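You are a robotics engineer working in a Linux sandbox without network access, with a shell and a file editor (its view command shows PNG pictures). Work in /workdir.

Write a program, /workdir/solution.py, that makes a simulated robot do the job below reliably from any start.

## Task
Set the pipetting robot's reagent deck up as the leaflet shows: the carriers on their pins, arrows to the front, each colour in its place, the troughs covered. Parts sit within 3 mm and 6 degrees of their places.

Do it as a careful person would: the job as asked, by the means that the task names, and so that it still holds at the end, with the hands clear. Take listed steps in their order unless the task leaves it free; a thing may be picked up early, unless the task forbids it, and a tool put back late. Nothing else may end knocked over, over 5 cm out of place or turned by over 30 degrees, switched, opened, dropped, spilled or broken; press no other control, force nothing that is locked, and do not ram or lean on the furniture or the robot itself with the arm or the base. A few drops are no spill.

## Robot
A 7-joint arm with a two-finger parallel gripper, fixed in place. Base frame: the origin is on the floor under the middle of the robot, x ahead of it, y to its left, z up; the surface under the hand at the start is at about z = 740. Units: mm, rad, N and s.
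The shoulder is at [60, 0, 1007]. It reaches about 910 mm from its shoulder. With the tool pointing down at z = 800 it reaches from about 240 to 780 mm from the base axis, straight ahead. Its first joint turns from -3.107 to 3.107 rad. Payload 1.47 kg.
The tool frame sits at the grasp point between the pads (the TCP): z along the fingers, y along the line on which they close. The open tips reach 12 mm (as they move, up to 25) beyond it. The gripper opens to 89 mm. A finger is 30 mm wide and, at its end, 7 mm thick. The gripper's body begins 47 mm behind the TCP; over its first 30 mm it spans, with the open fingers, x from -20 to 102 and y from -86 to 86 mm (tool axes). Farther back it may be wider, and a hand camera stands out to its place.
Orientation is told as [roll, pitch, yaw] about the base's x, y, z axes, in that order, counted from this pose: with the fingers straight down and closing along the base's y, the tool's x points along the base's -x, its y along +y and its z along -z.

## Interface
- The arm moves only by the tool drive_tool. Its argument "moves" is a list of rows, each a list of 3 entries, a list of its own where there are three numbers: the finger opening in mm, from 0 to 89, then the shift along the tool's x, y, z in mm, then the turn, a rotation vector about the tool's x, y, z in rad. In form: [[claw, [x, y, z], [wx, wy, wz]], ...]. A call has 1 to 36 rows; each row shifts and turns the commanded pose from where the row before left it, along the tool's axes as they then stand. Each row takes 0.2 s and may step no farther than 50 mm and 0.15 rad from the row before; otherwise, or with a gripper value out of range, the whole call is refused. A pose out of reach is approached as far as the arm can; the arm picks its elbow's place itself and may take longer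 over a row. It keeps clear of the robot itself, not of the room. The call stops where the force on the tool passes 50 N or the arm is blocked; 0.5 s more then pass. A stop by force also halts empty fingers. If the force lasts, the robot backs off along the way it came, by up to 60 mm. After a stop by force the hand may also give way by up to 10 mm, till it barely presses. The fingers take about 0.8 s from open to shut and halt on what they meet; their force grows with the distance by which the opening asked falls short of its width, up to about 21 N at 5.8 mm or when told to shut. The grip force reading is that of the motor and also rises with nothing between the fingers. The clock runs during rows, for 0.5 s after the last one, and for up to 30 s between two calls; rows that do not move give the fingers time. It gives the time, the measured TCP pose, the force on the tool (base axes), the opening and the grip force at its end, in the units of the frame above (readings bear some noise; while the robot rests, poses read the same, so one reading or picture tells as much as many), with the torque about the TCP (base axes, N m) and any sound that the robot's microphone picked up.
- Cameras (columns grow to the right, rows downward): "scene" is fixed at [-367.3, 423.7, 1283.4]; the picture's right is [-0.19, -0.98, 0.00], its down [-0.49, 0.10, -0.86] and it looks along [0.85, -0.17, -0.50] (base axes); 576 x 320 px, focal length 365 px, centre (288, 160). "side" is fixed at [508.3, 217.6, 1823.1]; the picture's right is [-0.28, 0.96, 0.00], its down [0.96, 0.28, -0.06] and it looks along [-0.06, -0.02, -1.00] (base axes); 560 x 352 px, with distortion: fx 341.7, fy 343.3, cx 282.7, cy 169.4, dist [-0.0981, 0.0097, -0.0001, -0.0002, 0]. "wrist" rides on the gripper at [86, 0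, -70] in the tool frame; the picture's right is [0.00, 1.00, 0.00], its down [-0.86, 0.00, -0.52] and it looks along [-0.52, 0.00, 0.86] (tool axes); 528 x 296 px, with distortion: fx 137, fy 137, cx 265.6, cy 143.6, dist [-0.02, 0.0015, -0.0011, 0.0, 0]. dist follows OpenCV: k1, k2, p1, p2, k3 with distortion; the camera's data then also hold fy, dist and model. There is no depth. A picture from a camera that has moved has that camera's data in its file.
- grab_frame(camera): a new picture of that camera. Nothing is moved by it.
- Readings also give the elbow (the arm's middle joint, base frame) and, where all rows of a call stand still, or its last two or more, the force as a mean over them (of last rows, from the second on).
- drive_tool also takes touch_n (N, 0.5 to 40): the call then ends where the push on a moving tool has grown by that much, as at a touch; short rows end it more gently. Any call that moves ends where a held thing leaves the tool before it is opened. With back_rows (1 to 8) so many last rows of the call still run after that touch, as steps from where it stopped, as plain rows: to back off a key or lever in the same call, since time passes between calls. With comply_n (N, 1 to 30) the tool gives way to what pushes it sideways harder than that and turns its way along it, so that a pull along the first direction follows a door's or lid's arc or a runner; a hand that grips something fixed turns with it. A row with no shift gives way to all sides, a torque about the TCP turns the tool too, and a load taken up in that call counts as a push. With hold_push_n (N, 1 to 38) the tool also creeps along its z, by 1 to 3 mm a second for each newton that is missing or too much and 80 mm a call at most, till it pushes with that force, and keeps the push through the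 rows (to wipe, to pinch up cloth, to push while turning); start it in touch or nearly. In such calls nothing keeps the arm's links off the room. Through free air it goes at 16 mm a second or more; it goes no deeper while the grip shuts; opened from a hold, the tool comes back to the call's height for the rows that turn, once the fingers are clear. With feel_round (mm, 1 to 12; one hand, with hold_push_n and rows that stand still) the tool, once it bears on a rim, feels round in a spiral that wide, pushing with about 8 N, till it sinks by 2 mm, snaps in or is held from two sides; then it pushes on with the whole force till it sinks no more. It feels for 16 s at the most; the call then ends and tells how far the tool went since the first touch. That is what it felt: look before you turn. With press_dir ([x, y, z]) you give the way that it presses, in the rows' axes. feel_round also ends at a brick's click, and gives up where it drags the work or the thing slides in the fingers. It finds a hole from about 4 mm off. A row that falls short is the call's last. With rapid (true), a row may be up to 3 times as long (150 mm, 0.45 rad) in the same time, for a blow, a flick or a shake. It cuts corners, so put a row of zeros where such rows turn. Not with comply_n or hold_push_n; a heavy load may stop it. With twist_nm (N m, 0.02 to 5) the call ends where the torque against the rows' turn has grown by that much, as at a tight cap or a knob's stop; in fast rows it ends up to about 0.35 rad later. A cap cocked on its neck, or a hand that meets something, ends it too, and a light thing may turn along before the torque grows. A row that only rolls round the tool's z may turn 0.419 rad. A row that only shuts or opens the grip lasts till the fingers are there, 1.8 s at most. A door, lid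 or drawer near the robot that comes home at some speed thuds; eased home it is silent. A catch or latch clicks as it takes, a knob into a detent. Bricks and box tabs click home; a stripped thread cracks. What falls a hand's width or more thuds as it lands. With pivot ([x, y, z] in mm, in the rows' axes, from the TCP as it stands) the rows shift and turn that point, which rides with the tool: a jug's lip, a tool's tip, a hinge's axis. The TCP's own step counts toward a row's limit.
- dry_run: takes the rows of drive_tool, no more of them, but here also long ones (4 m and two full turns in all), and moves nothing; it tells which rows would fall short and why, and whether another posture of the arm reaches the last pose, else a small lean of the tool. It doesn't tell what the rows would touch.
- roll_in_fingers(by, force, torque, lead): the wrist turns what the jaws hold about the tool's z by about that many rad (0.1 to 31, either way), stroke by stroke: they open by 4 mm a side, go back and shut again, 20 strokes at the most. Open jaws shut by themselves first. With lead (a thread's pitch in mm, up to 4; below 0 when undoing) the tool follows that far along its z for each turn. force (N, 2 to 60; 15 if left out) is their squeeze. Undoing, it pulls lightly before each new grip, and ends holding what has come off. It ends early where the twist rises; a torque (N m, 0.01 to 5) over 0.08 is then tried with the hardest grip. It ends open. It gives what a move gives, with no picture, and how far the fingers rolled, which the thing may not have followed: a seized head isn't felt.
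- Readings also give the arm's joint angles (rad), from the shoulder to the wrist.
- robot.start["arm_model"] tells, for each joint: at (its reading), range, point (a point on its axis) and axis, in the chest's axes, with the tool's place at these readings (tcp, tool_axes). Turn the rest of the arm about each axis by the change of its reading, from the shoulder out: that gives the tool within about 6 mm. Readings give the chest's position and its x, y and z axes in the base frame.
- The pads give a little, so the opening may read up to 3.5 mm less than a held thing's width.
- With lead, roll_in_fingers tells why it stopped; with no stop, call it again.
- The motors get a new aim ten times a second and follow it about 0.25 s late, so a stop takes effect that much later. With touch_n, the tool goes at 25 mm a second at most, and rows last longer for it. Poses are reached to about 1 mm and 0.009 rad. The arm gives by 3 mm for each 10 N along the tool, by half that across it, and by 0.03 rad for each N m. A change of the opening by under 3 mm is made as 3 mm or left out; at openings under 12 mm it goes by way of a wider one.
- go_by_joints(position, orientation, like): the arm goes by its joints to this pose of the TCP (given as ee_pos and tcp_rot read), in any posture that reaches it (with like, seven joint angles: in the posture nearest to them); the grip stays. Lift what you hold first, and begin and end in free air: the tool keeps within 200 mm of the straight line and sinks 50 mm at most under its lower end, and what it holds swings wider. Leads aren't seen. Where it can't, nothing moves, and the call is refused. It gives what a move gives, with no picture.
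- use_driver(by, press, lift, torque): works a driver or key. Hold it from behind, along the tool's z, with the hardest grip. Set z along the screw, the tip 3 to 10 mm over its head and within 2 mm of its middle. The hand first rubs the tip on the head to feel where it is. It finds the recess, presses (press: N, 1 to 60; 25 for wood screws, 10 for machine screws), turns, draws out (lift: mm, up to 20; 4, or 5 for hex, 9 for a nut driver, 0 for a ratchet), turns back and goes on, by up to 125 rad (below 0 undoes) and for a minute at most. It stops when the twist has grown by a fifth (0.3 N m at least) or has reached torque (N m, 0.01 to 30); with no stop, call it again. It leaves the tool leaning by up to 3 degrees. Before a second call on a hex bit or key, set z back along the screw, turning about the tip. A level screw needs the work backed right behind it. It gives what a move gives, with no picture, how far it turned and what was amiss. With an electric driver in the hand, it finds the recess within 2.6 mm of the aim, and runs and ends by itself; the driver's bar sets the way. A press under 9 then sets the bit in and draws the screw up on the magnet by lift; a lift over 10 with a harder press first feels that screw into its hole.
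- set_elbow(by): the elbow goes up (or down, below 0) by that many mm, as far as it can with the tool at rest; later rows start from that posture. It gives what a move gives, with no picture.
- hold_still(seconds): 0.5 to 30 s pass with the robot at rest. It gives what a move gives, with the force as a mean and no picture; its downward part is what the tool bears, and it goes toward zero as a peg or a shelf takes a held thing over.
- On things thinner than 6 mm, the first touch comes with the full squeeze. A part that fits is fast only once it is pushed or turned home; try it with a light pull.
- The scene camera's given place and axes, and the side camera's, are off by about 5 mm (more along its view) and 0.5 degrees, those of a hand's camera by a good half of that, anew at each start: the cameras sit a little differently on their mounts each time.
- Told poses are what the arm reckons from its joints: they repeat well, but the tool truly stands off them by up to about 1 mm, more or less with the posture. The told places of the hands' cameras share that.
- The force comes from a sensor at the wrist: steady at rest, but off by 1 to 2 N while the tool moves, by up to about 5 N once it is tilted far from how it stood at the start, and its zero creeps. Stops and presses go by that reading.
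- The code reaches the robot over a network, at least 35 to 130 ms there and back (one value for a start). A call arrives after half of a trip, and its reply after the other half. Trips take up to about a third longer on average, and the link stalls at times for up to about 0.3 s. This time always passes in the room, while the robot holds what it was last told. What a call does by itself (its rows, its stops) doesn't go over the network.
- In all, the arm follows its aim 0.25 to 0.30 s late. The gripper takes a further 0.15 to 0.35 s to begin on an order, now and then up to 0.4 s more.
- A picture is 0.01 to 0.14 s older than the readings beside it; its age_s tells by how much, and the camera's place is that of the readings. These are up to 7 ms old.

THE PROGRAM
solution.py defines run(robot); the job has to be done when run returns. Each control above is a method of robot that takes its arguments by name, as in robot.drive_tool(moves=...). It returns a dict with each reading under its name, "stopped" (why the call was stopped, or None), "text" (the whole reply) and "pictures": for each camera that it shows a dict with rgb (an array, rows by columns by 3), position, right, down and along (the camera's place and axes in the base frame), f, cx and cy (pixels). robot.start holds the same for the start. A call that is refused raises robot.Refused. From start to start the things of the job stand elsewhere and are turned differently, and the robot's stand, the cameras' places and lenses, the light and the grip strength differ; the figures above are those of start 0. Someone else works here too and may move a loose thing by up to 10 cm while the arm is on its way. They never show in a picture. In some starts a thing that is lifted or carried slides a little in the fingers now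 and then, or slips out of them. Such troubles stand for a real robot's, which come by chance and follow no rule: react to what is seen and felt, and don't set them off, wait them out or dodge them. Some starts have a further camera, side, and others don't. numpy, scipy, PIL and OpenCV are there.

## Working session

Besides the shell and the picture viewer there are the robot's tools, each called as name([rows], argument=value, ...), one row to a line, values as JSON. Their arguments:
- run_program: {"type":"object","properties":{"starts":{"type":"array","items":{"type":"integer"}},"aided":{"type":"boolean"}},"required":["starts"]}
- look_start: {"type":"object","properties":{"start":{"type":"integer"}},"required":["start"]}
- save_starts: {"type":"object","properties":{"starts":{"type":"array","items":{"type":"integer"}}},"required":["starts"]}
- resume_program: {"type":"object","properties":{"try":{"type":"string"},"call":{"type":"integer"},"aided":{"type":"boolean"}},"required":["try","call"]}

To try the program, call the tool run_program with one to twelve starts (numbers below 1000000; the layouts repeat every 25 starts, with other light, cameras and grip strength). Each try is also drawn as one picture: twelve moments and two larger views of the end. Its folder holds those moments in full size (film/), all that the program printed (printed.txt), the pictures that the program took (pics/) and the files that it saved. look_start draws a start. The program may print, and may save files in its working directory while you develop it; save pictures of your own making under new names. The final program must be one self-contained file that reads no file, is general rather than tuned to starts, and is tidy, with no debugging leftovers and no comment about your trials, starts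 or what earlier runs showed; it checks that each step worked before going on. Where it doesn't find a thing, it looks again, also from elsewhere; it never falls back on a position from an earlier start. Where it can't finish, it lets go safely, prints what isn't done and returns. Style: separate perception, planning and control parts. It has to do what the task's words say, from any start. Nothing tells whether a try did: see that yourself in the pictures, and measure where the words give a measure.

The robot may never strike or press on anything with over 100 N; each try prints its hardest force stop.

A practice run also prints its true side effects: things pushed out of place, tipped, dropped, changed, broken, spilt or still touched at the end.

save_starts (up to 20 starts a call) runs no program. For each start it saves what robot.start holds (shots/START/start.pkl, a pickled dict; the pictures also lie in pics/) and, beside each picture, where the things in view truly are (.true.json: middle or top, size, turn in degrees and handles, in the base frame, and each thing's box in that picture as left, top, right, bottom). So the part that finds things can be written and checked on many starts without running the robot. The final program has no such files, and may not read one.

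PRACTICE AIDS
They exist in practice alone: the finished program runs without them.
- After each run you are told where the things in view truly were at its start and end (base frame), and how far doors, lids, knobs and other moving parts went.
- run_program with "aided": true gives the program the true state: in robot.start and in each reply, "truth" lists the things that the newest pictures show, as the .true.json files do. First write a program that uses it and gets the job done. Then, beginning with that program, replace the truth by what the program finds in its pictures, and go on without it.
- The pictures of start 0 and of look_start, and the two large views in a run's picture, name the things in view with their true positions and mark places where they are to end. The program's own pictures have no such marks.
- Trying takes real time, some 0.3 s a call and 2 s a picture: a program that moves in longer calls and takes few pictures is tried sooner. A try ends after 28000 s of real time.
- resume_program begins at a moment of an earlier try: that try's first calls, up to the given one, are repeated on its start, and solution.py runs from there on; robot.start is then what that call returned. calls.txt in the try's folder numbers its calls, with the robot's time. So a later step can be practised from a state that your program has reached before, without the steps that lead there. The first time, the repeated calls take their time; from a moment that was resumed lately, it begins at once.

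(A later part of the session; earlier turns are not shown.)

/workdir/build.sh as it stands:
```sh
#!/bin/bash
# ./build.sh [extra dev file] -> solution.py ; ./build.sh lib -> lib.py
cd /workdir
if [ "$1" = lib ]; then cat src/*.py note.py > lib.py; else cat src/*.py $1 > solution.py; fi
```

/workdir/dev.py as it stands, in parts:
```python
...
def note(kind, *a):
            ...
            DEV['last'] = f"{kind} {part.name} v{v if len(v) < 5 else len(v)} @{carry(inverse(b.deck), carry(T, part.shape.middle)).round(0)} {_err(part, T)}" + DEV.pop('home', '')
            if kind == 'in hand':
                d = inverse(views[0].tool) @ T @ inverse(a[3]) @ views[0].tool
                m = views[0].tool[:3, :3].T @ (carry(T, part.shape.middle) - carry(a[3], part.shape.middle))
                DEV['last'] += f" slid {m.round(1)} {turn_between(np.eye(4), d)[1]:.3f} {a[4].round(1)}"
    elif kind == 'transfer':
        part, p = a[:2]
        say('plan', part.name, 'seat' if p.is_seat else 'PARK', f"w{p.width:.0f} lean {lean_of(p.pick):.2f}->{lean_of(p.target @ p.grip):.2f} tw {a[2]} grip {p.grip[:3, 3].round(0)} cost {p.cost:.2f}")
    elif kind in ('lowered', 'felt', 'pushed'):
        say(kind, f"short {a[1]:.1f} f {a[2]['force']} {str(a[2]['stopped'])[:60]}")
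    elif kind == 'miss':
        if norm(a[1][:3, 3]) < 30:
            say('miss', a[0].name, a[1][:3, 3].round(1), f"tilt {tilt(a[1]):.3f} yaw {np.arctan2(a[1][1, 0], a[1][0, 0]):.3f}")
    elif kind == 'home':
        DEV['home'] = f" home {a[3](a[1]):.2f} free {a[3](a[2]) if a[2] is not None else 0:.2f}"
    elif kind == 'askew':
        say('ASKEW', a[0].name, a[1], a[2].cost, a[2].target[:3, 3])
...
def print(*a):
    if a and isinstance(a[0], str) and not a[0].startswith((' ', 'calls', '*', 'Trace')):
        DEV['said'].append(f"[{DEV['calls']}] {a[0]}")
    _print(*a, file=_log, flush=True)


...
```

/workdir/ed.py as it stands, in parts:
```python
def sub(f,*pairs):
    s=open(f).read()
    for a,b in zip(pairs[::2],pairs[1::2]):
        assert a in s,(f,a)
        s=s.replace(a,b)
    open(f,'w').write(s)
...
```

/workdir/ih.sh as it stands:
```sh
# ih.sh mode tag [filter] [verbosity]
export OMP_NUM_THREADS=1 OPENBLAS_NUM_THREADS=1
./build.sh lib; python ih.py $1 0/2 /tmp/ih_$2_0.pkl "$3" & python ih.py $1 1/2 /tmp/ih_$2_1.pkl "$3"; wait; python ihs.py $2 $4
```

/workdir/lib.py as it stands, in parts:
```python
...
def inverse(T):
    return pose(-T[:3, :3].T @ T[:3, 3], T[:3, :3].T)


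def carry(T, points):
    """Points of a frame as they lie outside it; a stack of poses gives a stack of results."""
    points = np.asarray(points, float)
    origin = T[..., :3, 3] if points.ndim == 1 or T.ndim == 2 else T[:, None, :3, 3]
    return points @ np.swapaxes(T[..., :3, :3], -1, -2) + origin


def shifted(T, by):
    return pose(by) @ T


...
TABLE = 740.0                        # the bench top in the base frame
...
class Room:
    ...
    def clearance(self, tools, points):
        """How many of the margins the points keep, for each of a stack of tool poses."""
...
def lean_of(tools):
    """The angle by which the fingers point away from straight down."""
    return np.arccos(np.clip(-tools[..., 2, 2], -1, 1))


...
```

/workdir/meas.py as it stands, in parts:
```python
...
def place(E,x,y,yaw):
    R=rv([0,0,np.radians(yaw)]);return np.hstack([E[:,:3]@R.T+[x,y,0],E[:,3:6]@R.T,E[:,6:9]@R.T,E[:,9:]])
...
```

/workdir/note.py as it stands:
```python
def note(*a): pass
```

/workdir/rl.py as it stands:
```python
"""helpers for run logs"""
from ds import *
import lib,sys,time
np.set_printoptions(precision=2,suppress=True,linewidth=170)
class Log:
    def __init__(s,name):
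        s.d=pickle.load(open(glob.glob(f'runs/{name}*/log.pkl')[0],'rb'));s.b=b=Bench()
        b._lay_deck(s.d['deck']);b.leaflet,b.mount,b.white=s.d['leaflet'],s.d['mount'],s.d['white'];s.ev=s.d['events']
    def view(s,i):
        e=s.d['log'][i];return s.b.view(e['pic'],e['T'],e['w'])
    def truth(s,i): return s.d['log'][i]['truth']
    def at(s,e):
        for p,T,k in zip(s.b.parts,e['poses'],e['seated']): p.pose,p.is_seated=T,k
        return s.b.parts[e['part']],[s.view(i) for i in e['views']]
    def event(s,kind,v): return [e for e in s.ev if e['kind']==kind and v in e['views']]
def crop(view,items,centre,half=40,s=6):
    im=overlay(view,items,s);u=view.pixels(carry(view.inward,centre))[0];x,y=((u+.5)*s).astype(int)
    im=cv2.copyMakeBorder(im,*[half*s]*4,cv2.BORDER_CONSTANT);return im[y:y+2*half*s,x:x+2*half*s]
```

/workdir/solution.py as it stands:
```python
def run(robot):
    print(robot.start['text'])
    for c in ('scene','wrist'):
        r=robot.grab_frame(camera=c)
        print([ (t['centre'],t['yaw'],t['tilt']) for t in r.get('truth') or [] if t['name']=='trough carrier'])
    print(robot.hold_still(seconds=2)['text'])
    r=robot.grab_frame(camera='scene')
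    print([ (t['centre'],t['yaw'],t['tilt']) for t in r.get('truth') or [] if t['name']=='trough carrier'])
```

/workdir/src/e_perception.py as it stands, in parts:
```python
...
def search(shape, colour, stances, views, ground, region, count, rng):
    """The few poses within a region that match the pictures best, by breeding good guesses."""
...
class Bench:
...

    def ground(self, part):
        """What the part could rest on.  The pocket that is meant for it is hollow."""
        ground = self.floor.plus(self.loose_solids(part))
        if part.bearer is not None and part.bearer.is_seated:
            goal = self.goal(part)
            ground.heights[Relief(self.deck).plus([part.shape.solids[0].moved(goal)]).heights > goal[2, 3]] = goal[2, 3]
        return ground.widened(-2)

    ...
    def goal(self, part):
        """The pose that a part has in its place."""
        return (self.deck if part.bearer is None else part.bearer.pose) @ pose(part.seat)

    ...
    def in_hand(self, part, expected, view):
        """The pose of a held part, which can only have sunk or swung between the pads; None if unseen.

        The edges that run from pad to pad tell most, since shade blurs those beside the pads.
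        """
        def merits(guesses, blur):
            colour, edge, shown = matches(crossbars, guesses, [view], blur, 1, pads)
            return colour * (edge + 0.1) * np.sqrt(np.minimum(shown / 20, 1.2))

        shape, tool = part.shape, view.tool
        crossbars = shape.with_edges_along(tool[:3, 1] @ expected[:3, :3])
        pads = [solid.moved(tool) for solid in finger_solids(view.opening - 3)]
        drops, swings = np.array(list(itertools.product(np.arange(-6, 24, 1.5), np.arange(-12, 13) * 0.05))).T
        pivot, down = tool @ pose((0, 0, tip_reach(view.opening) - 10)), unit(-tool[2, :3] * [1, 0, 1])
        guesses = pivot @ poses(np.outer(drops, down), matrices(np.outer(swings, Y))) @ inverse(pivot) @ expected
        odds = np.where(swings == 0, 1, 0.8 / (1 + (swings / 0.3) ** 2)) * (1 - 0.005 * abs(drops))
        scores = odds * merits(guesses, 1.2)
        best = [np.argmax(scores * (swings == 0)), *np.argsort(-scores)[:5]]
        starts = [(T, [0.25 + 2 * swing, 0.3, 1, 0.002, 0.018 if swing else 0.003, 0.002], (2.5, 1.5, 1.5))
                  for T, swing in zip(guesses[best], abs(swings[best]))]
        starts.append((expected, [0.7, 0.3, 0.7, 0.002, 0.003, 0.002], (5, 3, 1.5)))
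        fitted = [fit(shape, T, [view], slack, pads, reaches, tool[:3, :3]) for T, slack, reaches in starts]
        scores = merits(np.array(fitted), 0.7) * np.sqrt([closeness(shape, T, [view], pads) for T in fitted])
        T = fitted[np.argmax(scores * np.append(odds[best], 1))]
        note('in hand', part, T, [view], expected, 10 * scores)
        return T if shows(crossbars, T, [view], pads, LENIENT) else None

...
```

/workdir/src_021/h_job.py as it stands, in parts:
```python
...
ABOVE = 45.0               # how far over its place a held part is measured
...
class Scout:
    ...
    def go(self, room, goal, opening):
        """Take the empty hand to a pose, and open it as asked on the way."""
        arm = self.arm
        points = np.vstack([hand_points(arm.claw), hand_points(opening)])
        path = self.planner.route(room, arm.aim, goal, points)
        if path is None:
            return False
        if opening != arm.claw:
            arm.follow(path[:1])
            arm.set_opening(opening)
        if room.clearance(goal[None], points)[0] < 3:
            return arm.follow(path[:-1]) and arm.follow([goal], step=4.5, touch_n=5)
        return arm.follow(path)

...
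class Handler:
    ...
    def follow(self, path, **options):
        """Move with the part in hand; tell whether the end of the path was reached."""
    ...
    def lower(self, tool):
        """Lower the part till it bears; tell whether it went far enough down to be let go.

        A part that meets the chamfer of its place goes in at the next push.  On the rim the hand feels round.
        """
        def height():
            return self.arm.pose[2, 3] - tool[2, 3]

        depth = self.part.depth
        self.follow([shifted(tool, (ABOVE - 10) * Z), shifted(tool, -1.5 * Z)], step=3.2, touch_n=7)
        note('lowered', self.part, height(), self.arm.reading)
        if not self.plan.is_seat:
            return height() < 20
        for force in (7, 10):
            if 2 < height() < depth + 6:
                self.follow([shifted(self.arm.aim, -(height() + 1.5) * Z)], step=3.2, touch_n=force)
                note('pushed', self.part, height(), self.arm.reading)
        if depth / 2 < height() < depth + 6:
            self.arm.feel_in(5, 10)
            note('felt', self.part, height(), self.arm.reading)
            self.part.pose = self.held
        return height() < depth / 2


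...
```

View /workdir/v/a.png

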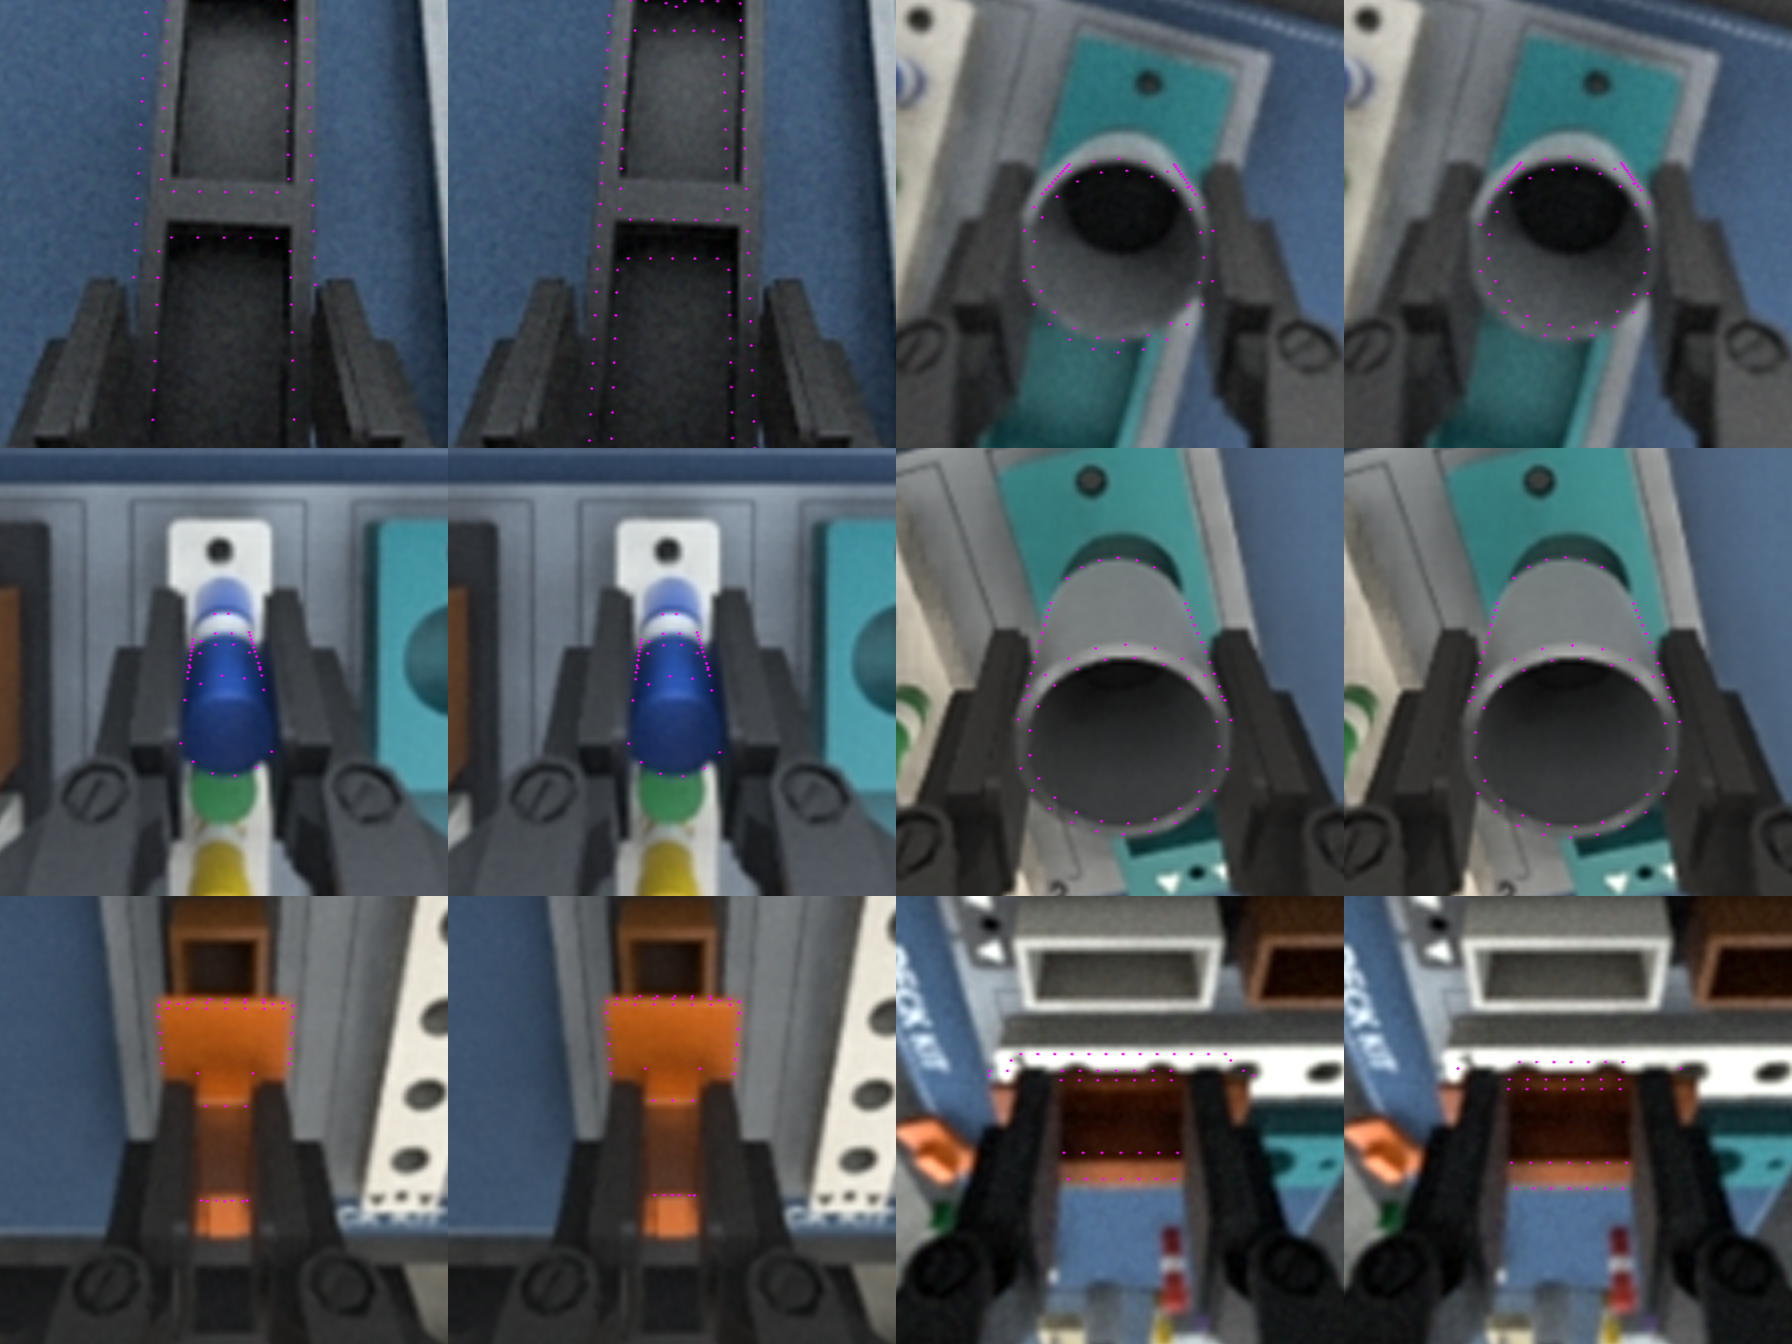

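```bash
cd /workdir; python - <<'E'
from ed import *
sub('src/e_perception.py','(1 - 0.005 * abs(drops))','1 / (1 + (drops / 30) ** 2)',' * 1 / (1 + (drops',' / (1 + (drops')
E
grep -n "odds =" src/e_perception.py; ./ih.sh real r3 "" bad; ./ih.sh synth s3 "" bad
```

```text
538:        odds = np.where(swings == 0, 1, 0.8 / (1 + (swings / 0.3) ** 2)) / (1 + (drops / 30) ** 2)
BAD 013_start226 42 trough carrier           w 40 lean 0.52 true [-1.   0.   0.3] -179 slide None err [ 1.  -0.  -0.3] -179 NONE
BAD 014_start204 95 blue vial                w 18 lean 0.52 true [ 1.4 -0.1  2.9] -9 slide None err [-1.4  0.2 -3. ] -9 
BAD 014_start207 40 white trough             w 58 lean 0.26 true [-0.1 -0.2 -1.3] 0 slide None err [1.  0.2 1.2] 3 
BAD 014_start207 54 lid of the white trough  w 28 lean 0.26 true [-2.5  0.3 -0.8] -1 slide None err [ 2.5 -0.3  0.8] -1 NONE
BAD 015_start212 101 used tip cup             w 38 lean 0.26 true [-1.6 -0.3  0.2] -1 slide None err [ 2.4  0.1 -1.4] -1 
BAD 016_start222 72 lid of the brown trough  w 12 lean 0.0 true [ 0.7  0.2 -1.2] -1 slide None err [-0.8 -0.4  3. ] -1 
BAD 021_start222 105 tip rack                 w 58 lean 0.06 true [ 4.   0.1 -4.3] -21 slide None err [-4.  -0.1  4.7] -21 
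BAD 021_start222 195 tip rack                 w 58 lean 0.27 true [-5.5  0.4  9.8] -2 slide None err [ 5.5 -0.4 -9.8] -2 NONE
BAD 012_start217 116 tip rack                 w 58 lean 0.52 true [-4.4  0.7  3.6] 0 slide None err [ 2.5 -0.9 -2. ] 0 
BAD 014_start204 94 blue vial                w 18 lean 0.52 true [ 2.8 -0.3  4.2] -15 slide None err [-2.8  0.3 -4.2] -15 
BAD 015_start212 20 tip carrier              w 56 lean 0.0 true [-2.5 -0.6  1. ] 0 slide None err [ 2.1  0.1 -1.2] 0 
BAD 016_start219 134 tip rack                 w 58 lean 0.26 true [0.7 0.9 0.9] -4 slide None err [-1.1 -1.5  0.2] -4 
BAD 016_start222 65 lid of the white trough  w 12 lean 0.26 true [-0.5  0.6  0.5] -4 slide None err [-0.1 -0.5 -0.8] -4 
BAD 021_start216 111 used tip cup             w 38 lean 0.52 true [1.3 0.9 1.9] -1 slide None err [-5.  -0.6  3.9] -1 
BAD 021_start222 194 tip rack                 w 58 lean 0.26 true [-3.   0.5 13.7] -8 slide None err [  3.   -0.5 -13.7] -8 NONE
BAD 021_start222 196 tip rack                 w 58 lean 0.26 true [-5.8  0.5 10.7] -2 slide None err [  5.8  -0.5 -10.7] -2 NONE
BAD 021_start301 34 trough carrier           w 41 lean 0.79 true [-0.4  0.3  6.1] -1 slide None err [-10.2  -0.2   4.6] -1 
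carrier  n104 bad 3 none 1 med [0.5 0.3 0.3 0.2] rms [ 1.2  0.5  0.7 17.5]
trough   n65 bad 1 none 0 med [0.5 0.3 0.8 0.2] rms [0.6 0.5 0.9 0.5]
lid      n65 bad 3 none 1 med [0.5 0.3 1.  0.7] rms [0.7 0.5 1.3 0.9]
vial     n132 bad 2 none 0 med [0.4 0.3 0.7 0.6] rms [0.7 0.5 1.  1.6]
rack     n37 bad 6 none 4 med [0.6 0.4 0.6 0.3] rms [1.7 0.6 3.5 3.8]
cup      n32 bad 2 none 0 med [0.4 0.3 0.5 0.2] rms [1.2 0.4 1.1 0.5]
BAD 011_start203 79 yellow vial              w 18 lean 0.26 true [-0.1 -0.4 -0.1] 0 slide (5.6, 0.17) err [ 0.5  0.4 -6.2] 10 NONE
BAD 011_start205 59 lid of the white trough  w 12 lean 0.27 true [-1.1 -0.2 -1.5] 0 slide (6.2, 0.07) err [0.  0.4 1.9] 4 
BAD 012_start206 65 lid of the brown trough  w 12 lean 0.26 true [-0.1  0.1 -1.8] -1 slide (5.5, 0.13) err [-1.4  0.1  0.7] 6 
BAD 012_start217 26 trough carrier           w 40 lean 0.52 true [ 0.  -0.3 -0.1] -1 slide (10.4, 0.07) err [4.8 0.4 9.3] 3 
BAD 013_start202 99 blue vial                w 18 lean 0.0 true [ 0.2  0.  -1. ] 0 slide (6.0, 0.06) err [-0.2 -0.1  1.1] 3 
BAD 013_start209 63 lid of the white trough  w 12 lean 0.0 true [ 0.2 -0.  -0.9] 0 slide (10.5, 0.12) err [-0.7 -0.1 -1.1] 7 
BAD 014_start204 65 lid of the brown trough  w 12 lean 0.0 true [ 0.1 -0.  -0.3] -2 slide (3.2, -0.13) err [ 1.5  0.1 -1.9] 6 
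BAD 014_start207 54 lid of the white trough  w 28 lean 0.26 true [-2.5  0.3 -0.8] -1 slide (4.1, -0.17) err [ 3.4 -0.3 -0.7] 9 
BAD 014_start251 57 brown trough             w 28 lean 0.0 true [ 1.   0.1 -0.8] 0 slide (4.3, -0.06) err [-0.4  0.5 -0.2] 4 
BAD 015_start210 62 lid of the brown trough  w 12 lean 0.0 true [-0.6 -0.2  2.1] 0 slide (9.4, 0.11) err [-0.1  0.3  1.3] 6 
BAD 015_start210 76 yellow vial              w 18 lean 0.0 true [-1.  -0.4 -1.4] 0 slide (8.2, 0.06) err [ 1.   0.4 -0.2] 3 
BAD 015_start212 73 red vial                 w 17 lean 0.52 true [-0.1 -0.4 -0.5] -1 slide (7.6, -0.07) err [0.2 0.1 0. ] 3 
BAD 015_start213 62 lid of the brown trough  w 12 lean 0.01 true [ 0.1 -0.6 -2.5] -1 slide (7.3, -0.08) err [0.5 0.6 1.4] 4 
BAD 015_start233 62 lid of the brown trough  w 12 lean 0.01 true [-0.2  0.2 -1.5] 0 slide (4.6, 0.05) err [-0.4 -0.1  0.6] 3 
BAD 016_start216 52 brown trough             w 28 lean 0.0 true [ 0.6 -0.1 -0.8] 0 slide (10.8, -0.09) err [-0.2  0.1 -0.5] 5 
BAD 016_start218 53 brown trough             w 28 lean 0.0 true [ 0.   0.5 -1.5] 0 slide (6.4, 0.09) err [-0.9 -0.2  3.6] 5 
BAD 016_start222 46 white trough             w 28 lean 0.26 true [ 1.4  1.  -2. ] 0 slide (5.0, 0.03) err [-1.3 -0.9  3.7] 2 
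BAD 021_start216 76 lid of the brown trough  w 12 lean 0.01 true [ 0.1 -0.2 -0.7] 0 slide (8.0, -0.11) err [0.6 0.2 1.4] 7 
BAD 021_start317 137 tip rack                 w 58 lean 0.52 true [ 0.9  0.6 -1.5] 0 slide (4.9, 0.06) err [-1.6 -0.4  0.7] 4 
BAD 011_start203 54 lid of the white trough  w 12 lean 0.0 true [ 0.1 -0.1 -1.2] -1 slide (9.4, 0.1) err [-0.6  0.2 -3.2] 5 
BAD 011_start205 66 lid of the brown trough  w 12 lean 0.0 true [-0.3  0.7 -1.8] -1 slide (6.4, 0.14) err [-0.9 -0.5 -0.9] 7 
BAD 011_start221 60 lid of the white trough  w 28 lean 0.53 true [ 0.1  0.2 -0.2] -1 slide (10.2, -0.15) err [-0.1 -0.2 -1.8] 7 
BAD 012_start206 90 green vial               w 18 lean 0.26 true [-0.6 -0.3 -1.3] 0 slide (6.0, 0.09) err [-0.2  0.3  0.7] 5 
BAD 013_start209 112 tip rack                 w 44 lean 0.26 true [ 0.5  0.  -0.4] 0 slide (8.1, 0.17) err [-1.6 -0.2  0.1] 10 
BAD 013_start223 54 lid of the white trough  w 28 lean 0.0 true [-0.9  0.3 -0.6] 0 slide (4.2, -0.11) err [ 2.1 -0.3  0.8] 6 
BAD 013_start223 68 red vial                 w 18 lean 0.53 true [-0.6  0.2 -0.8] 0 slide (3.6, -0.12) err [ 1.7 -0.   1. ] 7 
BAD 014_start204 58 lid of the white trough  w 12 lean 0.0 true [ 1.  -0.7 -1. ] -1 slide (8.9, 0.17) err [-2.1  0.6  1.6] 9 
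BAD 014_start207 47 brown trough             w 28 lean 0.0 true [-0.4 -0.2 -1.4] 0 slide (5.5, 0.11) err [-0.6  0.5  3.2] 7 
BAD 014_start207 61 lid of the brown trough  w 12 lean 0.26 true [-0.9 -0.4 -1.6] 0 slide (5.1, 0.12) err [-0.9  0.6 -1. ] 7 
BAD 014_start207 103 tip rack                 w 44 lean 0.26 true [ 0.1 -0.1 -0.8] -1 slide (9.5, -0.16) err [-1.6  0.1 -7.8] 8 NONE
BAD 014_start211 54 lid of the white trough  w 12 lean 0.0 true [-0.1 -0.6 -0.5] -1 slide (6.8, 0.09) err [-0.6  0.7  1.4] 4 
BAD 014_start251 64 lid of the white trough  w 12 lean 0.0 true [ 0.   0.1 -1.1] 0 slide (10.6, 0.14) err [-0.5  0.1 -0.7] 8 
BAD 014_start251 118 tip rack                 w 44 lean 0.0 true [-0.7  0.  -1.8] 0 slide (10.8, 0.1) err [ 0.2 -0.  -9. ] 6 NONE
BAD 015_start212 20 tip carrier              w 56 lean 0.0 true [-2.5 -0.6  1. ] 0 slide (10.3, -0.0) err [ 2.1  0.1 -1.3] 0 
BAD 016_start215 66 lid of the brown trough  w 12 lean 0.26 true [ 0.4  0.6 -1.2] 0 slide (5.7, -0.13) err [ 1.1 -0.5 -0.5] 8 
BAD 016_start216 59 lid of the white trough  w 12 lean 0.0 true [0.2 0.6 0.1] -1 slide (10.4, 0.1) err [-0.7 -0.7 -0.5] 5 
BAD 016_start216 101 used tip cup             w 38 lean 0.52 true [0.6 0.4 1.2] -1 slide (6.6, 0.14) err [-1.9 -0.6 -2. ] 7 
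BAD 021_start301 91 green vial               w 16 lean 0.01 true [ 0.9  0.  -1.9] 1 slide (4.4, 0.15) err [-0.9 -0.   1.7] -8 
BAD 021_start317 116 green vial               w 17 lean 0.0 true [-0.1  0.9 -0.5] 0 slide (3.5, 0.12) err [-0.2 -0.8 -0.1] 3 
carrier  n97 bad 2 none 0 med [0.5 0.3 0.3 0.3] rms [0.9 0.5 1.1 0.6]
trough   n63 bad 5 none 0 med [0.5 0.3 0.5 0.5] rms [0.6 0.5 1.  1.7]
lid      n62 bad 19 none 0 med [0.6 0.3 0.9 1.2] rms [0.9 0.5 1.3 3.7]
vial     n130 bad 8 none 1 med [0.4 0.3 0.6 0.6] rms [0.7 0.5 1.  1.7]
rack     n26 bad 4 none 2 med [0.6 0.4 0.6 0.5] rms [0.8 0.5 2.4 2.9]
cup      n31 bad 1 none 0 med [0.4 0.3 0.5 0.5] rms [0.8 0.5 0.7 1.5]
```

```bash
cd /workdir; cat runs/01[456]_*/dev.txt runs/021_*/dev.txt | grep lowered | python -c "
import sys,re,numpy as np
A=[(float(re.search(r'short (\S+)',l).group(1)),float(re.search(r', (\S+)\] ',l).group(1)),'None' in l) for l in sys.stdin]
A=np.array(A);print(len(A),'arrived',A[:,2].sum())
B=A[A[:,2]>0]
for lo in np.arange(-2.5,2,.5):
    m=(B[:,0]>=lo)&(B[:,0]<lo+.5)
    if m.any(): print(lo,m.sum(),np.percentile(B[m,1],[10,50,90]).round(1))
print(np.histogram(A[A[:,2]==0,0],[-3,-1,0,1,2,3,5,8,12,16,20,50]))
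"
```

```text
329 arrived 242.0
-2.0 1 [-0.4 -0.4 -0.4]
-1.5 2 [0.2 0.6 1. ]
-1.0 30 [-0.4  0.5  1.7]
-0.5 73 [0.  1.6 2.7]
0.0 97 [0.5 1.9 3.3]
0.5 24 [1.1 2.6 4. ]
1.0 8 [3.4 3.9 4.1]
1.5 5 [3.8 4.2 5.5]
(array([ 0,  5,  9,  2,  1,  4,  3, 28, 31,  2,  2]), array([-3, -1,  0,  1,  2,  3,  5,  8, 12, 16, 20, 50]))
```

```bash
cd /workdir; python - <<'E'
from ed import *
sub('src/h_job.py','''        A part that meets the chamfer of its place goes in at the next push.  On the rim the hand feels round.
''','''        Where it does not bear at the expected height, it goes on down slowly.  Where it meets the chamfer
        of its place, it goes in at the next push.  On the rim the hand feels round.
''','''        self.follow([shifted(tool, (ABOVE - 10) * Z), shifted(tool, -1.5 * Z)], step=3.2, touch_n=7)
        note('lowered', self.part, height(), self.arm.reading)
''','''        arrived = self.follow([shifted(tool, (ABOVE - 10) * Z), shifted(tool, -1.5 * Z)], step=3.2, touch_n=7)
        note('lowered', self.part, height(), self.arm.reading)
        if arrived and height() < -0.5:
            self.follow([shifted(self.arm.aim, -25 * Z)], step=1.5, touch_n=3)
            note('landed', self.part, height(), self.arm.reading)
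''','''        """Take the empty hand to a pose, and open it as asked on the way."""
''','''        """Take the empty hand to a pose, and open it as asked on the way.

        Close to things, and below the top of any loose part, the last stretch goes under force watch.
        """
''','''        if room.clearance(goal[None], points)[0] < 3:
''','''        if room.clearance(goal[None], points)[0] < 3 or carry(goal, points)[:, 2].min() < self.bench.highest_loose():
''')
sub('src/e_perception.py','''    def ground(self, part):
''','''    def highest_loose(self):
        """The top of the tallest part that is not in its place."""
        return max((carry(part.pose, part.shape.corners)[:, 2].max() for part in self.parts
                    if part.pose is not None and not part.is_seated), default=TABLE)

    def ground(self, part):
''')
sub('dev.py',"('lowered', 'felt', 'pushed')","('lowered', 'felt', 'pushed', 'landed')")
E
awk 'length>120{print FILENAME": "FNR}' src/*.py; ./build.sh dev.py; python -c "import solution" ; rm -f dev.txt
```

```text
(no output)
```

run_program(starts=[222,301,317,216], aided=true)

```text
start 222: the program ran to its end; ended at 866 s after 355 calls; force stops 0; side effects: none; picture: runs/023_start222/film.png
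truly, at the start (base frame, mm): deck plate middle [425.0, -70.0, 761.0], turned -90.0 degrees; trough carrier middle [425.0, 295.0, 758.0], turned -90.0 degrees; vial carrier middle [425.0, 217.0, 758.0], turned -90.0 degrees; tip carrier middle [425.0, 128.0, 758.0], turned -90.0 degrees; reagent trough middle [495.0, -245.0, 768.0], turned -90.0 degrees; trough lid middle [452.0, -466.0, 759.0], turned -179.0 degrees; reagent trough middle [503.0, -382.0, 768.0], turned -84.0 degrees; trough lid middle [379.0, -330.0, 759.0], turned -31.0 degrees; dye vial middle [323.0, -435.0, 777.0], turned 73.0 degrees; dye vial middle [251.0, -186.0, 769.0], turned -44.0 degrees; dye vial middle [283.0, -342.0, 777.0], turned -10.0 degrees; dye vial middle [252.0, -145.0, 769.0], turned 119.0 degrees; pipette tip rack middle [640.0, -368.0, 763.0], turned -148.0 degrees; used tip cup middle [531.0, -470.0, 775.0], turned 109.0 degrees; deck kit board middle [410.0, -70.0, 752.0], turned -90.0 degrees; draining peg middle [311.0, -610.0, 793.0], turned -90.0 degrees
truly, at the end (base frame, mm): deck plate middle [425.0, -70.0, 761.0], turned -90.0 degrees; trough carrier middle [426.0, 12.0, 773.0], turned -90.0 degrees; vial carrier middle [425.0, -70.0, 773.0], turned -90.0 degrees; tip carrier middle [425.0, -152.0, 773.0], turned -90.0 degrees; reagent trough middle [391.0, 12.0, 788.0], turned 90.0 degrees; trough lid middle [392.0, 12.0, 812.0], turned 90.0 degrees; reagent trough middle [461.0, 12.0, 788.0], turned -90.0 degrees; trough lid middle [462.0, 12.0, 812.0], turned 90.0 degrees; dye vial middle [372.0, -71.0, 797.0], turned 100.0 degrees; dye vial middle [408.0, -71.0, 797.0], turned -3.0 degrees; dye vial middle [444.0, -70.0, 797.0], turned 53.0 degrees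; dye vial middle [480.0, -71.0, 797.0], turned 124.0 degrees; pipette tip rack middle [392.0, -153.0, 791.0], turned -90.0 degrees; used tip cup middle [466.0, -152.0, 795.0], turned 138.0 degrees; deck kit board middle [410.0, -70.0, 752.0], turned -90.0 degrees; deck leaflet middle [686.0, -86.0, 873.0], turned -93.0 degrees
[355] The deck is set up.
rss 521 calls 355 pics 110 cpu 154 sim 865.7 j3 -0.43 0.44

start 301: the program ran to its end; ended at 985 s after 396 calls; force stops 0; side effects: none; picture: runs/023_start301/film.png
truly, at the start (base frame, mm): deck plate middle [475.0, 380.0, 761.0], turned -90.0 degrees; trough carrier middle [458.0, 761.0, 758.0], turned 87.0 degrees; vial carrier middle [475.0, 667.0, 758.0], turned -90.0 degrees; tip carrier middle [475.0, 578.0, 758.0], turned -90.0 degrees; reagent trough middle [531.0, 192.0, 768.0], turned 167.0 degrees; trough lid middle [642.0, 0.0, 751.0], turned -168.0 degrees; reagent trough middle [544.0, 88.0, 768.0], turned -12.0 degrees; trough lid middle [417.0, 138.0, 759.0], turned -146.0 degrees; dye vial middle [336.0, 206.0, 777.0], turned -37.0 degrees; dye vial middle [297.0, 273.0, 769.0], turned -6.0 degrees; dye vial middle [455.0, -59.0, 749.0], turned 177.0 degrees; dye vial middle [314.0, 21.0, 769.0], turned 164.0 degrees; pipette tip rack middle [697.0, 98.0, 763.0], turned -17.0 degrees; used tip cup middle [304.0, 105.0, 767.0], turned -128.0 degrees; draining peg middle [409.0, -160.0, 793.0], turned -90.0 degrees; draining peg middle [361.0, -160.0, 793.0], turned -90.0 degrees
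truly, at the end (base frame, mm): deck plate middle [475.0, 380.0, 761.0], turned -90.0 degrees; trough carrier middle [475.0, 462.0, 773.0], turned -90.0 degrees; vial carrier middle [475.0, 380.0, 773.0], turned -90.0 degrees; tip carrier middle [475.0, 298.0, 773.0], turned -90.0 degrees; reagent trough middle [441.0, 463.0, 788.0], turned 90.0 degrees; trough lid middle [510.0, 462.0, 812.0], turned 90.0 degrees; reagent trough middle [511.0, 462.0, 788.0], turned -90.0 degrees; trough lid middle [441.0, 462.0, 812.0], turned -90.0 degrees; dye vial middle [421.0, 380.0, 797.0], turned -26.0 degrees; dye vial middle [457.0, 380.0, 797.0], turned -55.0 degrees; dye vial middle [493.0, 380.0, 797.0], turned -24.0 degrees; dye vial middle [530.0, 380.0, 797.0], turned 150.0 degrees; pipette tip rack middle [441.0, 298.0, 791.0], turned 90.0 degrees; used tip cup middle [516.0, 298.0, 795.0], turned -129.0 degrees; deck kit board middle [460.0, 380.0, 752.0], turned -90.0 degrees; deck leaflet middle [754.0, 398.0, 873.0], turned -85.0 degrees
[396] The deck is set up.
rss 530 calls 396 pics 120 cpu 197 sim 985.0 j3 -0.76 0.44

start 317: the program ran to its end; ended at 1169 s after 436 calls; force stops 0; side effects: deck troughs is still touched; picture: runs/023_start317/film.png
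truly, at the start (base frame, mm): deck plate middle [421.0, 392.0, 761.0], turned -45.0 degrees; trough carrier middle [111.0, 710.0, 750.0], turned -52.0 degrees; vial carrier middle [243.0, 632.0, 758.0], turned 125.0 degrees; tip carrier middle [281.0, 532.0, 758.0], turned -45.0 degrees; reagent trough middle [594.0, 318.0, 768.0], turned -45.0 degrees; trough lid middle [724.0, 198.0, 759.0], turned -10.0 degrees; reagent trough middle [669.0, 245.0, 768.0], turned -19.0 degrees; trough lid middle [665.0, 115.0, 759.0], turned -177.0 degrees; dye vial middle [234.0, 331.0, 769.0], turned -155.0 degrees; dye vial middle [470.0, 222.0, 777.0], turned 176.0 degrees; dye vial middle [569.0, 206.0, 777.0], turned -99.0 degrees; dye vial middle [363.0, 226.0, 769.0], turned 136.0 degrees; pipette tip rack middle [811.0, 364.0, 763.0], turned 24.0 degrees; used tip cup middle [492.0, 80.0, 771.0], turned -119.0 degrees; deck kit board middle [410.0, 382.0, 752.0], turned -45.0 degrees
truly, at the end (base frame, mm): deck plate middle [421.0, 392.0, 761.0], turned -45.0 degrees; trough carrier middle [161.0, -23.0, 125.0], turned 75.0 degrees; vial carrier middle [421.0, 393.0, 773.0], turned -45.0 degrees; tip carrier middle [479.0, 334.0, 773.0], turned -45.0 degrees; reagent trough middle [594.0, 318.0, 768.0], turned -45.0 degrees; trough lid middle [724.0, 198.0, 759.0], turned -10.0 degrees; reagent trough middle [669.0, 245.0, 768.0], turned -19.0 degrees; trough lid middle [665.0, 115.0, 759.0], turned -177.0 degrees; dye vial middle [383.0, 355.0, 797.0], turned -175.0 degrees; dye vial middle [409.0, 380.0, 797.0], turned -96.0 degrees; dye vial middle [434.0, 406.0, 797.0], turned -78.0 degrees; dye vial middle [460.0, 431.0, 797.0], turned 144.0 degrees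; pipette tip rack middle [455.0, 310.0, 791.0], turned -45.0 degrees; used tip cup middle [507.0, 362.0, 795.0], turned -55.0 degrees; deck kit board middle [410.0, 382.0, 752.0], turned -45.0 degrees; deck leaflet middle [616.0, 596.0, 873.0], turned -31.0 degrees
[51] tip carrier: it slipped out of the fingers; [116] trough carrier: the fingers met something; [147] trough carrier: the hand did not get there; [198] trough carrier: I cannot find it; [383] trough carrier: I cannot find it; [429] trough carrier: I cannot find it; [436] Not in place: trough carrier, white trough, brown trough, lid of the white trough, lid of the brown trough
rss 625 calls 436 pics 156 cpu 314 sim 1169.1 j3 -0.69 0.64

start 216: the program ran to its end; ended at 878 s after 370 calls; force stops 0; side effects: none; picture: runs/023_start216/film.png
truly, at the start (base frame, mm): deck plate middle [491.0, 251.0, 761.0], turned -45.0 degrees; trough carrier middle [233.0, 509.0, 758.0], turned -45.0 degrees; vial carrier middle [289.0, 454.0, 758.0], turned -45.0 degrees; tip carrier middle [351.0, 391.0, 758.0], turned -45.0 degrees; reagent trough middle [665.0, 177.0, 768.0], turned -45.0 degrees; trough lid middle [658.0, 46.0, 759.0], turned -176.0 degrees; reagent trough middle [707.0, 134.0, 768.0], turned -45.0 degrees; trough lid middle [724.0, -110.0, 757.0], turned -88.0 degrees; dye vial middle [433.0, 63.0, 769.0], turned -134.0 degrees; dye vial middle [885.0, 115.0, 769.0], turned -79.0 degrees; dye vial middle [626.0, -93.0, 777.0], turned -2.0 degrees; dye vial middle [675.0, -30.0, 777.0], turned -30.0 degrees; pipette tip rack middle [764.0, -53.0, 771.0], turned 48.0 degrees; used tip cup middle [855.0, 7.0, 771.0], turned -117.0 degrees; deck kit board middle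 [481.0, 240.0, 752.0], turned -45.0 degrees; deck leaflet middle [686.0, 460.0, 873.0], turned -36.0 degrees
truly, at the end (base frame, mm): deck plate middle [492.0, 251.0, 761.0], turned -45.0 degrees; trough carrier middle [434.0, 309.0, 773.0], turned -45.0 degrees; vial carrier middle [492.0, 252.0, 773.0], turned -45.0 degrees; tip carrier middle [550.0, 193.0, 773.0], turned -45.0 degrees; reagent trough middle [409.0, 285.0, 788.0], turned -45.0 degrees; trough lid middle [409.0, 284.0, 812.0], turned 135.0 degrees; reagent trough middle [459.0, 334.0, 788.0], turned -45.0 degrees; trough lid middle [458.0, 334.0, 812.0], turned -45.0 degrees; dye vial middle [453.0, 213.0, 797.0], turned -109.0 degrees; dye vial middle [479.0, 239.0, 797.0], turned 103.0 degrees; dye vial middle [505.0, 265.0, 797.0], turned 60.0 degrees; dye vial middle [530.0, 290.0, 797.0], turned 13.0 degrees; pipette tip rack middle [527.0, 169.0, 791.0], turned 135.0 degrees; used tip cup middle [578.0, 222.0, 795.0], turned -56.0 degrees; deck kit board middle [481.0, 240.0, 752.0], turned -45.0 degrees; deck leaflet middle [686.0, 460.0, 873.0], turned -36.0 degrees
[44] tip carrier: things have moved; [370] The deck is set up.
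rss 530 calls 370 pics 115 cpu 157 sim 878.0 j3 -0.35 0.74
```

```bash
cd /workdir; export OMP_NUM_THREADS=1 OPENBLAS_NUM_THREADS=1; awk '/\[1[0-9][0-9]\]|\[9[0-9]\]|^trough/' runs/023_start317/dev.txt | cut -c1-220 | head -50; ./build.sh lib; cat > q24.py <<'E'
from rl import *
L=Log('023_start317')
for i in range(36,56):
    en=L.d['log'][i]
    for t in L.truth(i):
        if t['name']=='trough carrier': print(i,en['call'],carry(inverse(L.b.deck),t['centre']).round(1),t['yaw'],t['tilt'],'tool',carry(inverse(L.b.deck),en['T'][:3,3]).round(0),round(float(lean_of(en['T'])),2))
E
python q24.py
```

```text
  [95] in hand vial carrier v[33] @[ 1. -0. 78.] ERR [0.1 0.4 0. ] yaw 0 tilt 0/0 slid [-0.2  0.6 -1. ] -0.001 [6.6 6.6 6.6 6.5 3.8 3.5 6.6] c0.92 e0.66 n40
  [96] lowered short 0.6 f [-0.4, -0.5, 0.1] stopped in row 17: the force on the tool changed by as much 
  [104] find vial carrier v[34, 35] @[-0.  0. 33.] ERR [-0.3 -0.2 -0.9] yaw 0 tilt 0/0 home 7.76 free 7.72 c0.94 e0.60 n159
  [104] confirm white trough v[34] @[176.  70.  28.] ERR [ 0.4  0.  -0.1] yaw 1 tilt 0/0 c0.51 e0.32 n91
  [104] miss vial carrier [-0.2  0.4  0.1] tilt 0.000 yaw -0.002
  [109] find trough carrier v[36, 37] @[-443.    6.   10.] ERR [-0.3 -0.3 -1. ] yaw -0 tilt 180/180 c0.95 e0.54 n116
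  [109] plan trough carrier PARK w40 lean 0.52->1.05 tw 0 grip [ -0.  28. -12.] cost 5.86
  [115] STOPPED drive_tool: stopped in row 12: the force on the tool changed by as much as was ask | f [0.4, 0.3, 0.3] w 50.0 j [1.895, 0.822, -0.342, 1.55, -0.374, 0.552, 1.328]
trough carrier: the fingers met something
  [122] find trough carrier v[39, 40] @[-443.    7.    9.] ERR [-0.3 -0.2 -1. ] yaw -0 tilt 180/180 c0.93 e0.55 n116
  [122] plan trough carrier PARK w40 lean 0.52->1.05 tw 0 grip [  0.   2. -19.] cost 6.62
  [134] in hand trough carrier v[43] @[-210.  -60.  140.] ERR [ 0.1 -0.5 -0.6] yaw -0 tilt 90/90 slid [ 0.6 -0.3  0.2] 0.000 [2.1 2.1 2.2 2.2 2.3 1.5 2.4] c0.89 e0.40 n9
  [135] lowered short -0.5 f [1.0, 0.5, -0.4] None
  [136] landed short -0.5 f [0.8, 0.4, 0.8] stopped in row 3: the force on the tool changed by as much a
  [144] find trough carrier v[44, 45] @[-210.  -60.   94.] ERR [ 0.   0.2 -1.1] yaw 0 tilt 90/90 c0.84 e0.54 n104
  [144] plan trough carrier seat w40 lean 1.05->0.52 tw 0 grip [ -0. -22.  31.] cost 2.25
  [147] SHORT by [-3.62 -0.33 -4.16] [-0.    0.01 -0.  ] j [ 0.73  0.79  0.04  1.45  0.8   1.61 -2.41]
trough carrier: the hand did not get there
  [148] SHORT by [3.   0.3  3.85] [ 0. -0. -0.] j [ 0.71  0.6   0.05  1.37  0.82  1.8  -2.21]
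  [153] find trough carrier v[46, 47] @[-261. -155.   34.] ERR [-33.7 493.9 647.2] yaw 5 tilt 97/123 c0.68 e0.10 n178
  [159] find trough carrier v5 @[-429.    1.   31.] ERR [-42.9 722.8 645. ] yaw -146 tilt 13/123 home 0.08 free 1.10 c0.65 e0.10 n190
  [178] find trough carrier v9 @[ 191. -148.   70.] ERR [291.8 178.6 683.9] yaw 46 tilt 90/123 c0.60 e0.25 n112
  [178] find trough carrier v9 @[-428.   76.   34.] ERR [ 10.4 774.4 647.1] yaw -172 tilt 86/123 c0.80 e0.15 n185
  [198] find trough carrier v18 @[ 161. -158.   31.] ERR [263.5 192.6 646. ] yaw -145 tilt 85/123 c0.70 e0.16 n173
  [198] find trough carrier v18 @[-418.  -41.   29.] ERR [-64.2 683.9 643.8] yaw 84 tilt 90/123 c0.90 e0.15 n113
trough carrier: I cannot find it
  [282] in hand blue vial v[94] @[ -0.  53. 102.] ERR [-1.1  0.3 -1.4] yaw -0 tilt 0/1 slid [-0.4  0.  -0.2] -0.000 [2.  2.  1.9 1.9 2.1 1.7 2.1] c0.69 e0.38 n20
  [305] in hand used tip cup v[101] @[ 82.  40. 103.] ERR [-0.7 -0.  -0.9] yaw -0 tilt 0/0 slid [-0.   0.2 -2.8] -0.001 [3.7 3.7 3.1 3.5 3.2 4.3 3. ] c0.87 e0.47 n33
  [329] in hand tip rack v[108] @[ 83. -35.  97.] ERR [-0.1 -0.3  0.5] yaw 0 tilt 0/0 slid [ 1.4  0.2 -1.2] -0.000 [2.9 2.9 3.2 2.7 3.3 2.6 2.9] c0.57 e0.49 n119
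trough carrier: I cannot find it
trough carrier: I cannot find it
36 107 [-443.4    6.9   10.5] -52.0 180 tool [-394.    9.  120.] 0.05
37 109 [-443.4    6.9   10.5] -52.0 180 tool [-464.    0.  130.] 0.2
38 114 [-443.4    6.9   10.5] -52.0 180 tool [-451.  -50.   83.] 0.52
39 120 [-443.4    6.9   10.5] -52.0 180 tool [-394.    8.  120.] 0.05
40 122 [-443.4    6.9   10.5] -52.0 180 tool [-464.    1.  129.] 0.2
41 127 [-443.4    6.9   10.5] -52.0 180 tool [-448.  -24.   91.] 0.52
42 129 [-443.4    6.9   10.5] -52.0 180 tool [-444.    5.   38.] 0.52
43 134 [-210.3  -60.2  140.5] 75.0 90 tool [-235.  -74.  142.] 1.05
44 142 [-210.3  -60.2   95.5] 75.0 90 tool [-189.  -65.  213.] 0.2
45 144 [-210.3  -60.2   95.5] 75.0 90 tool [-220.  -79.  214.] 0.2
46 151 [ 111.1 -481.  -613.5] 75.0 123 tool [-190.  -63.  214.] 0.2
47 153 [ 111.1 -481.  -613.5] 75.0 123 tool [-219.  -79.  214.] 0.2
48 155 [ 111.1 -481.  -613.5] 75.0 123 tool [-65. -41. 361.] 0.5
49 157 [ 111.1 -481.  -613.5] 75.0 123 tool [-166. -150.  228.] 0.45
50 159 [ 111.1 -481.  -613.5] 75.0 123 tool [-295.  -94.  299.] 0.5
51 161 [ 111.1 -481.  -613.5] 75.0 123 tool [-214.  -25.  191.] 0.11
52 163 [ 110.4 -480.3 -613.5] 75.0 123 tool [-354.   51.  191.] 0.1
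53 165 [ 110.4 -480.3 -613.5] 75.0 123 tool [-323.  -49.  190.] 0.1
54 167 [ 110.4 -480.3 -613.5] 75.0 123 tool [-118. -173.  191.] 0.09
55 170 [ 110.4 -480.3 -613.5] 75.0 123 tool [ 118. -176.  191.] 0.11
```

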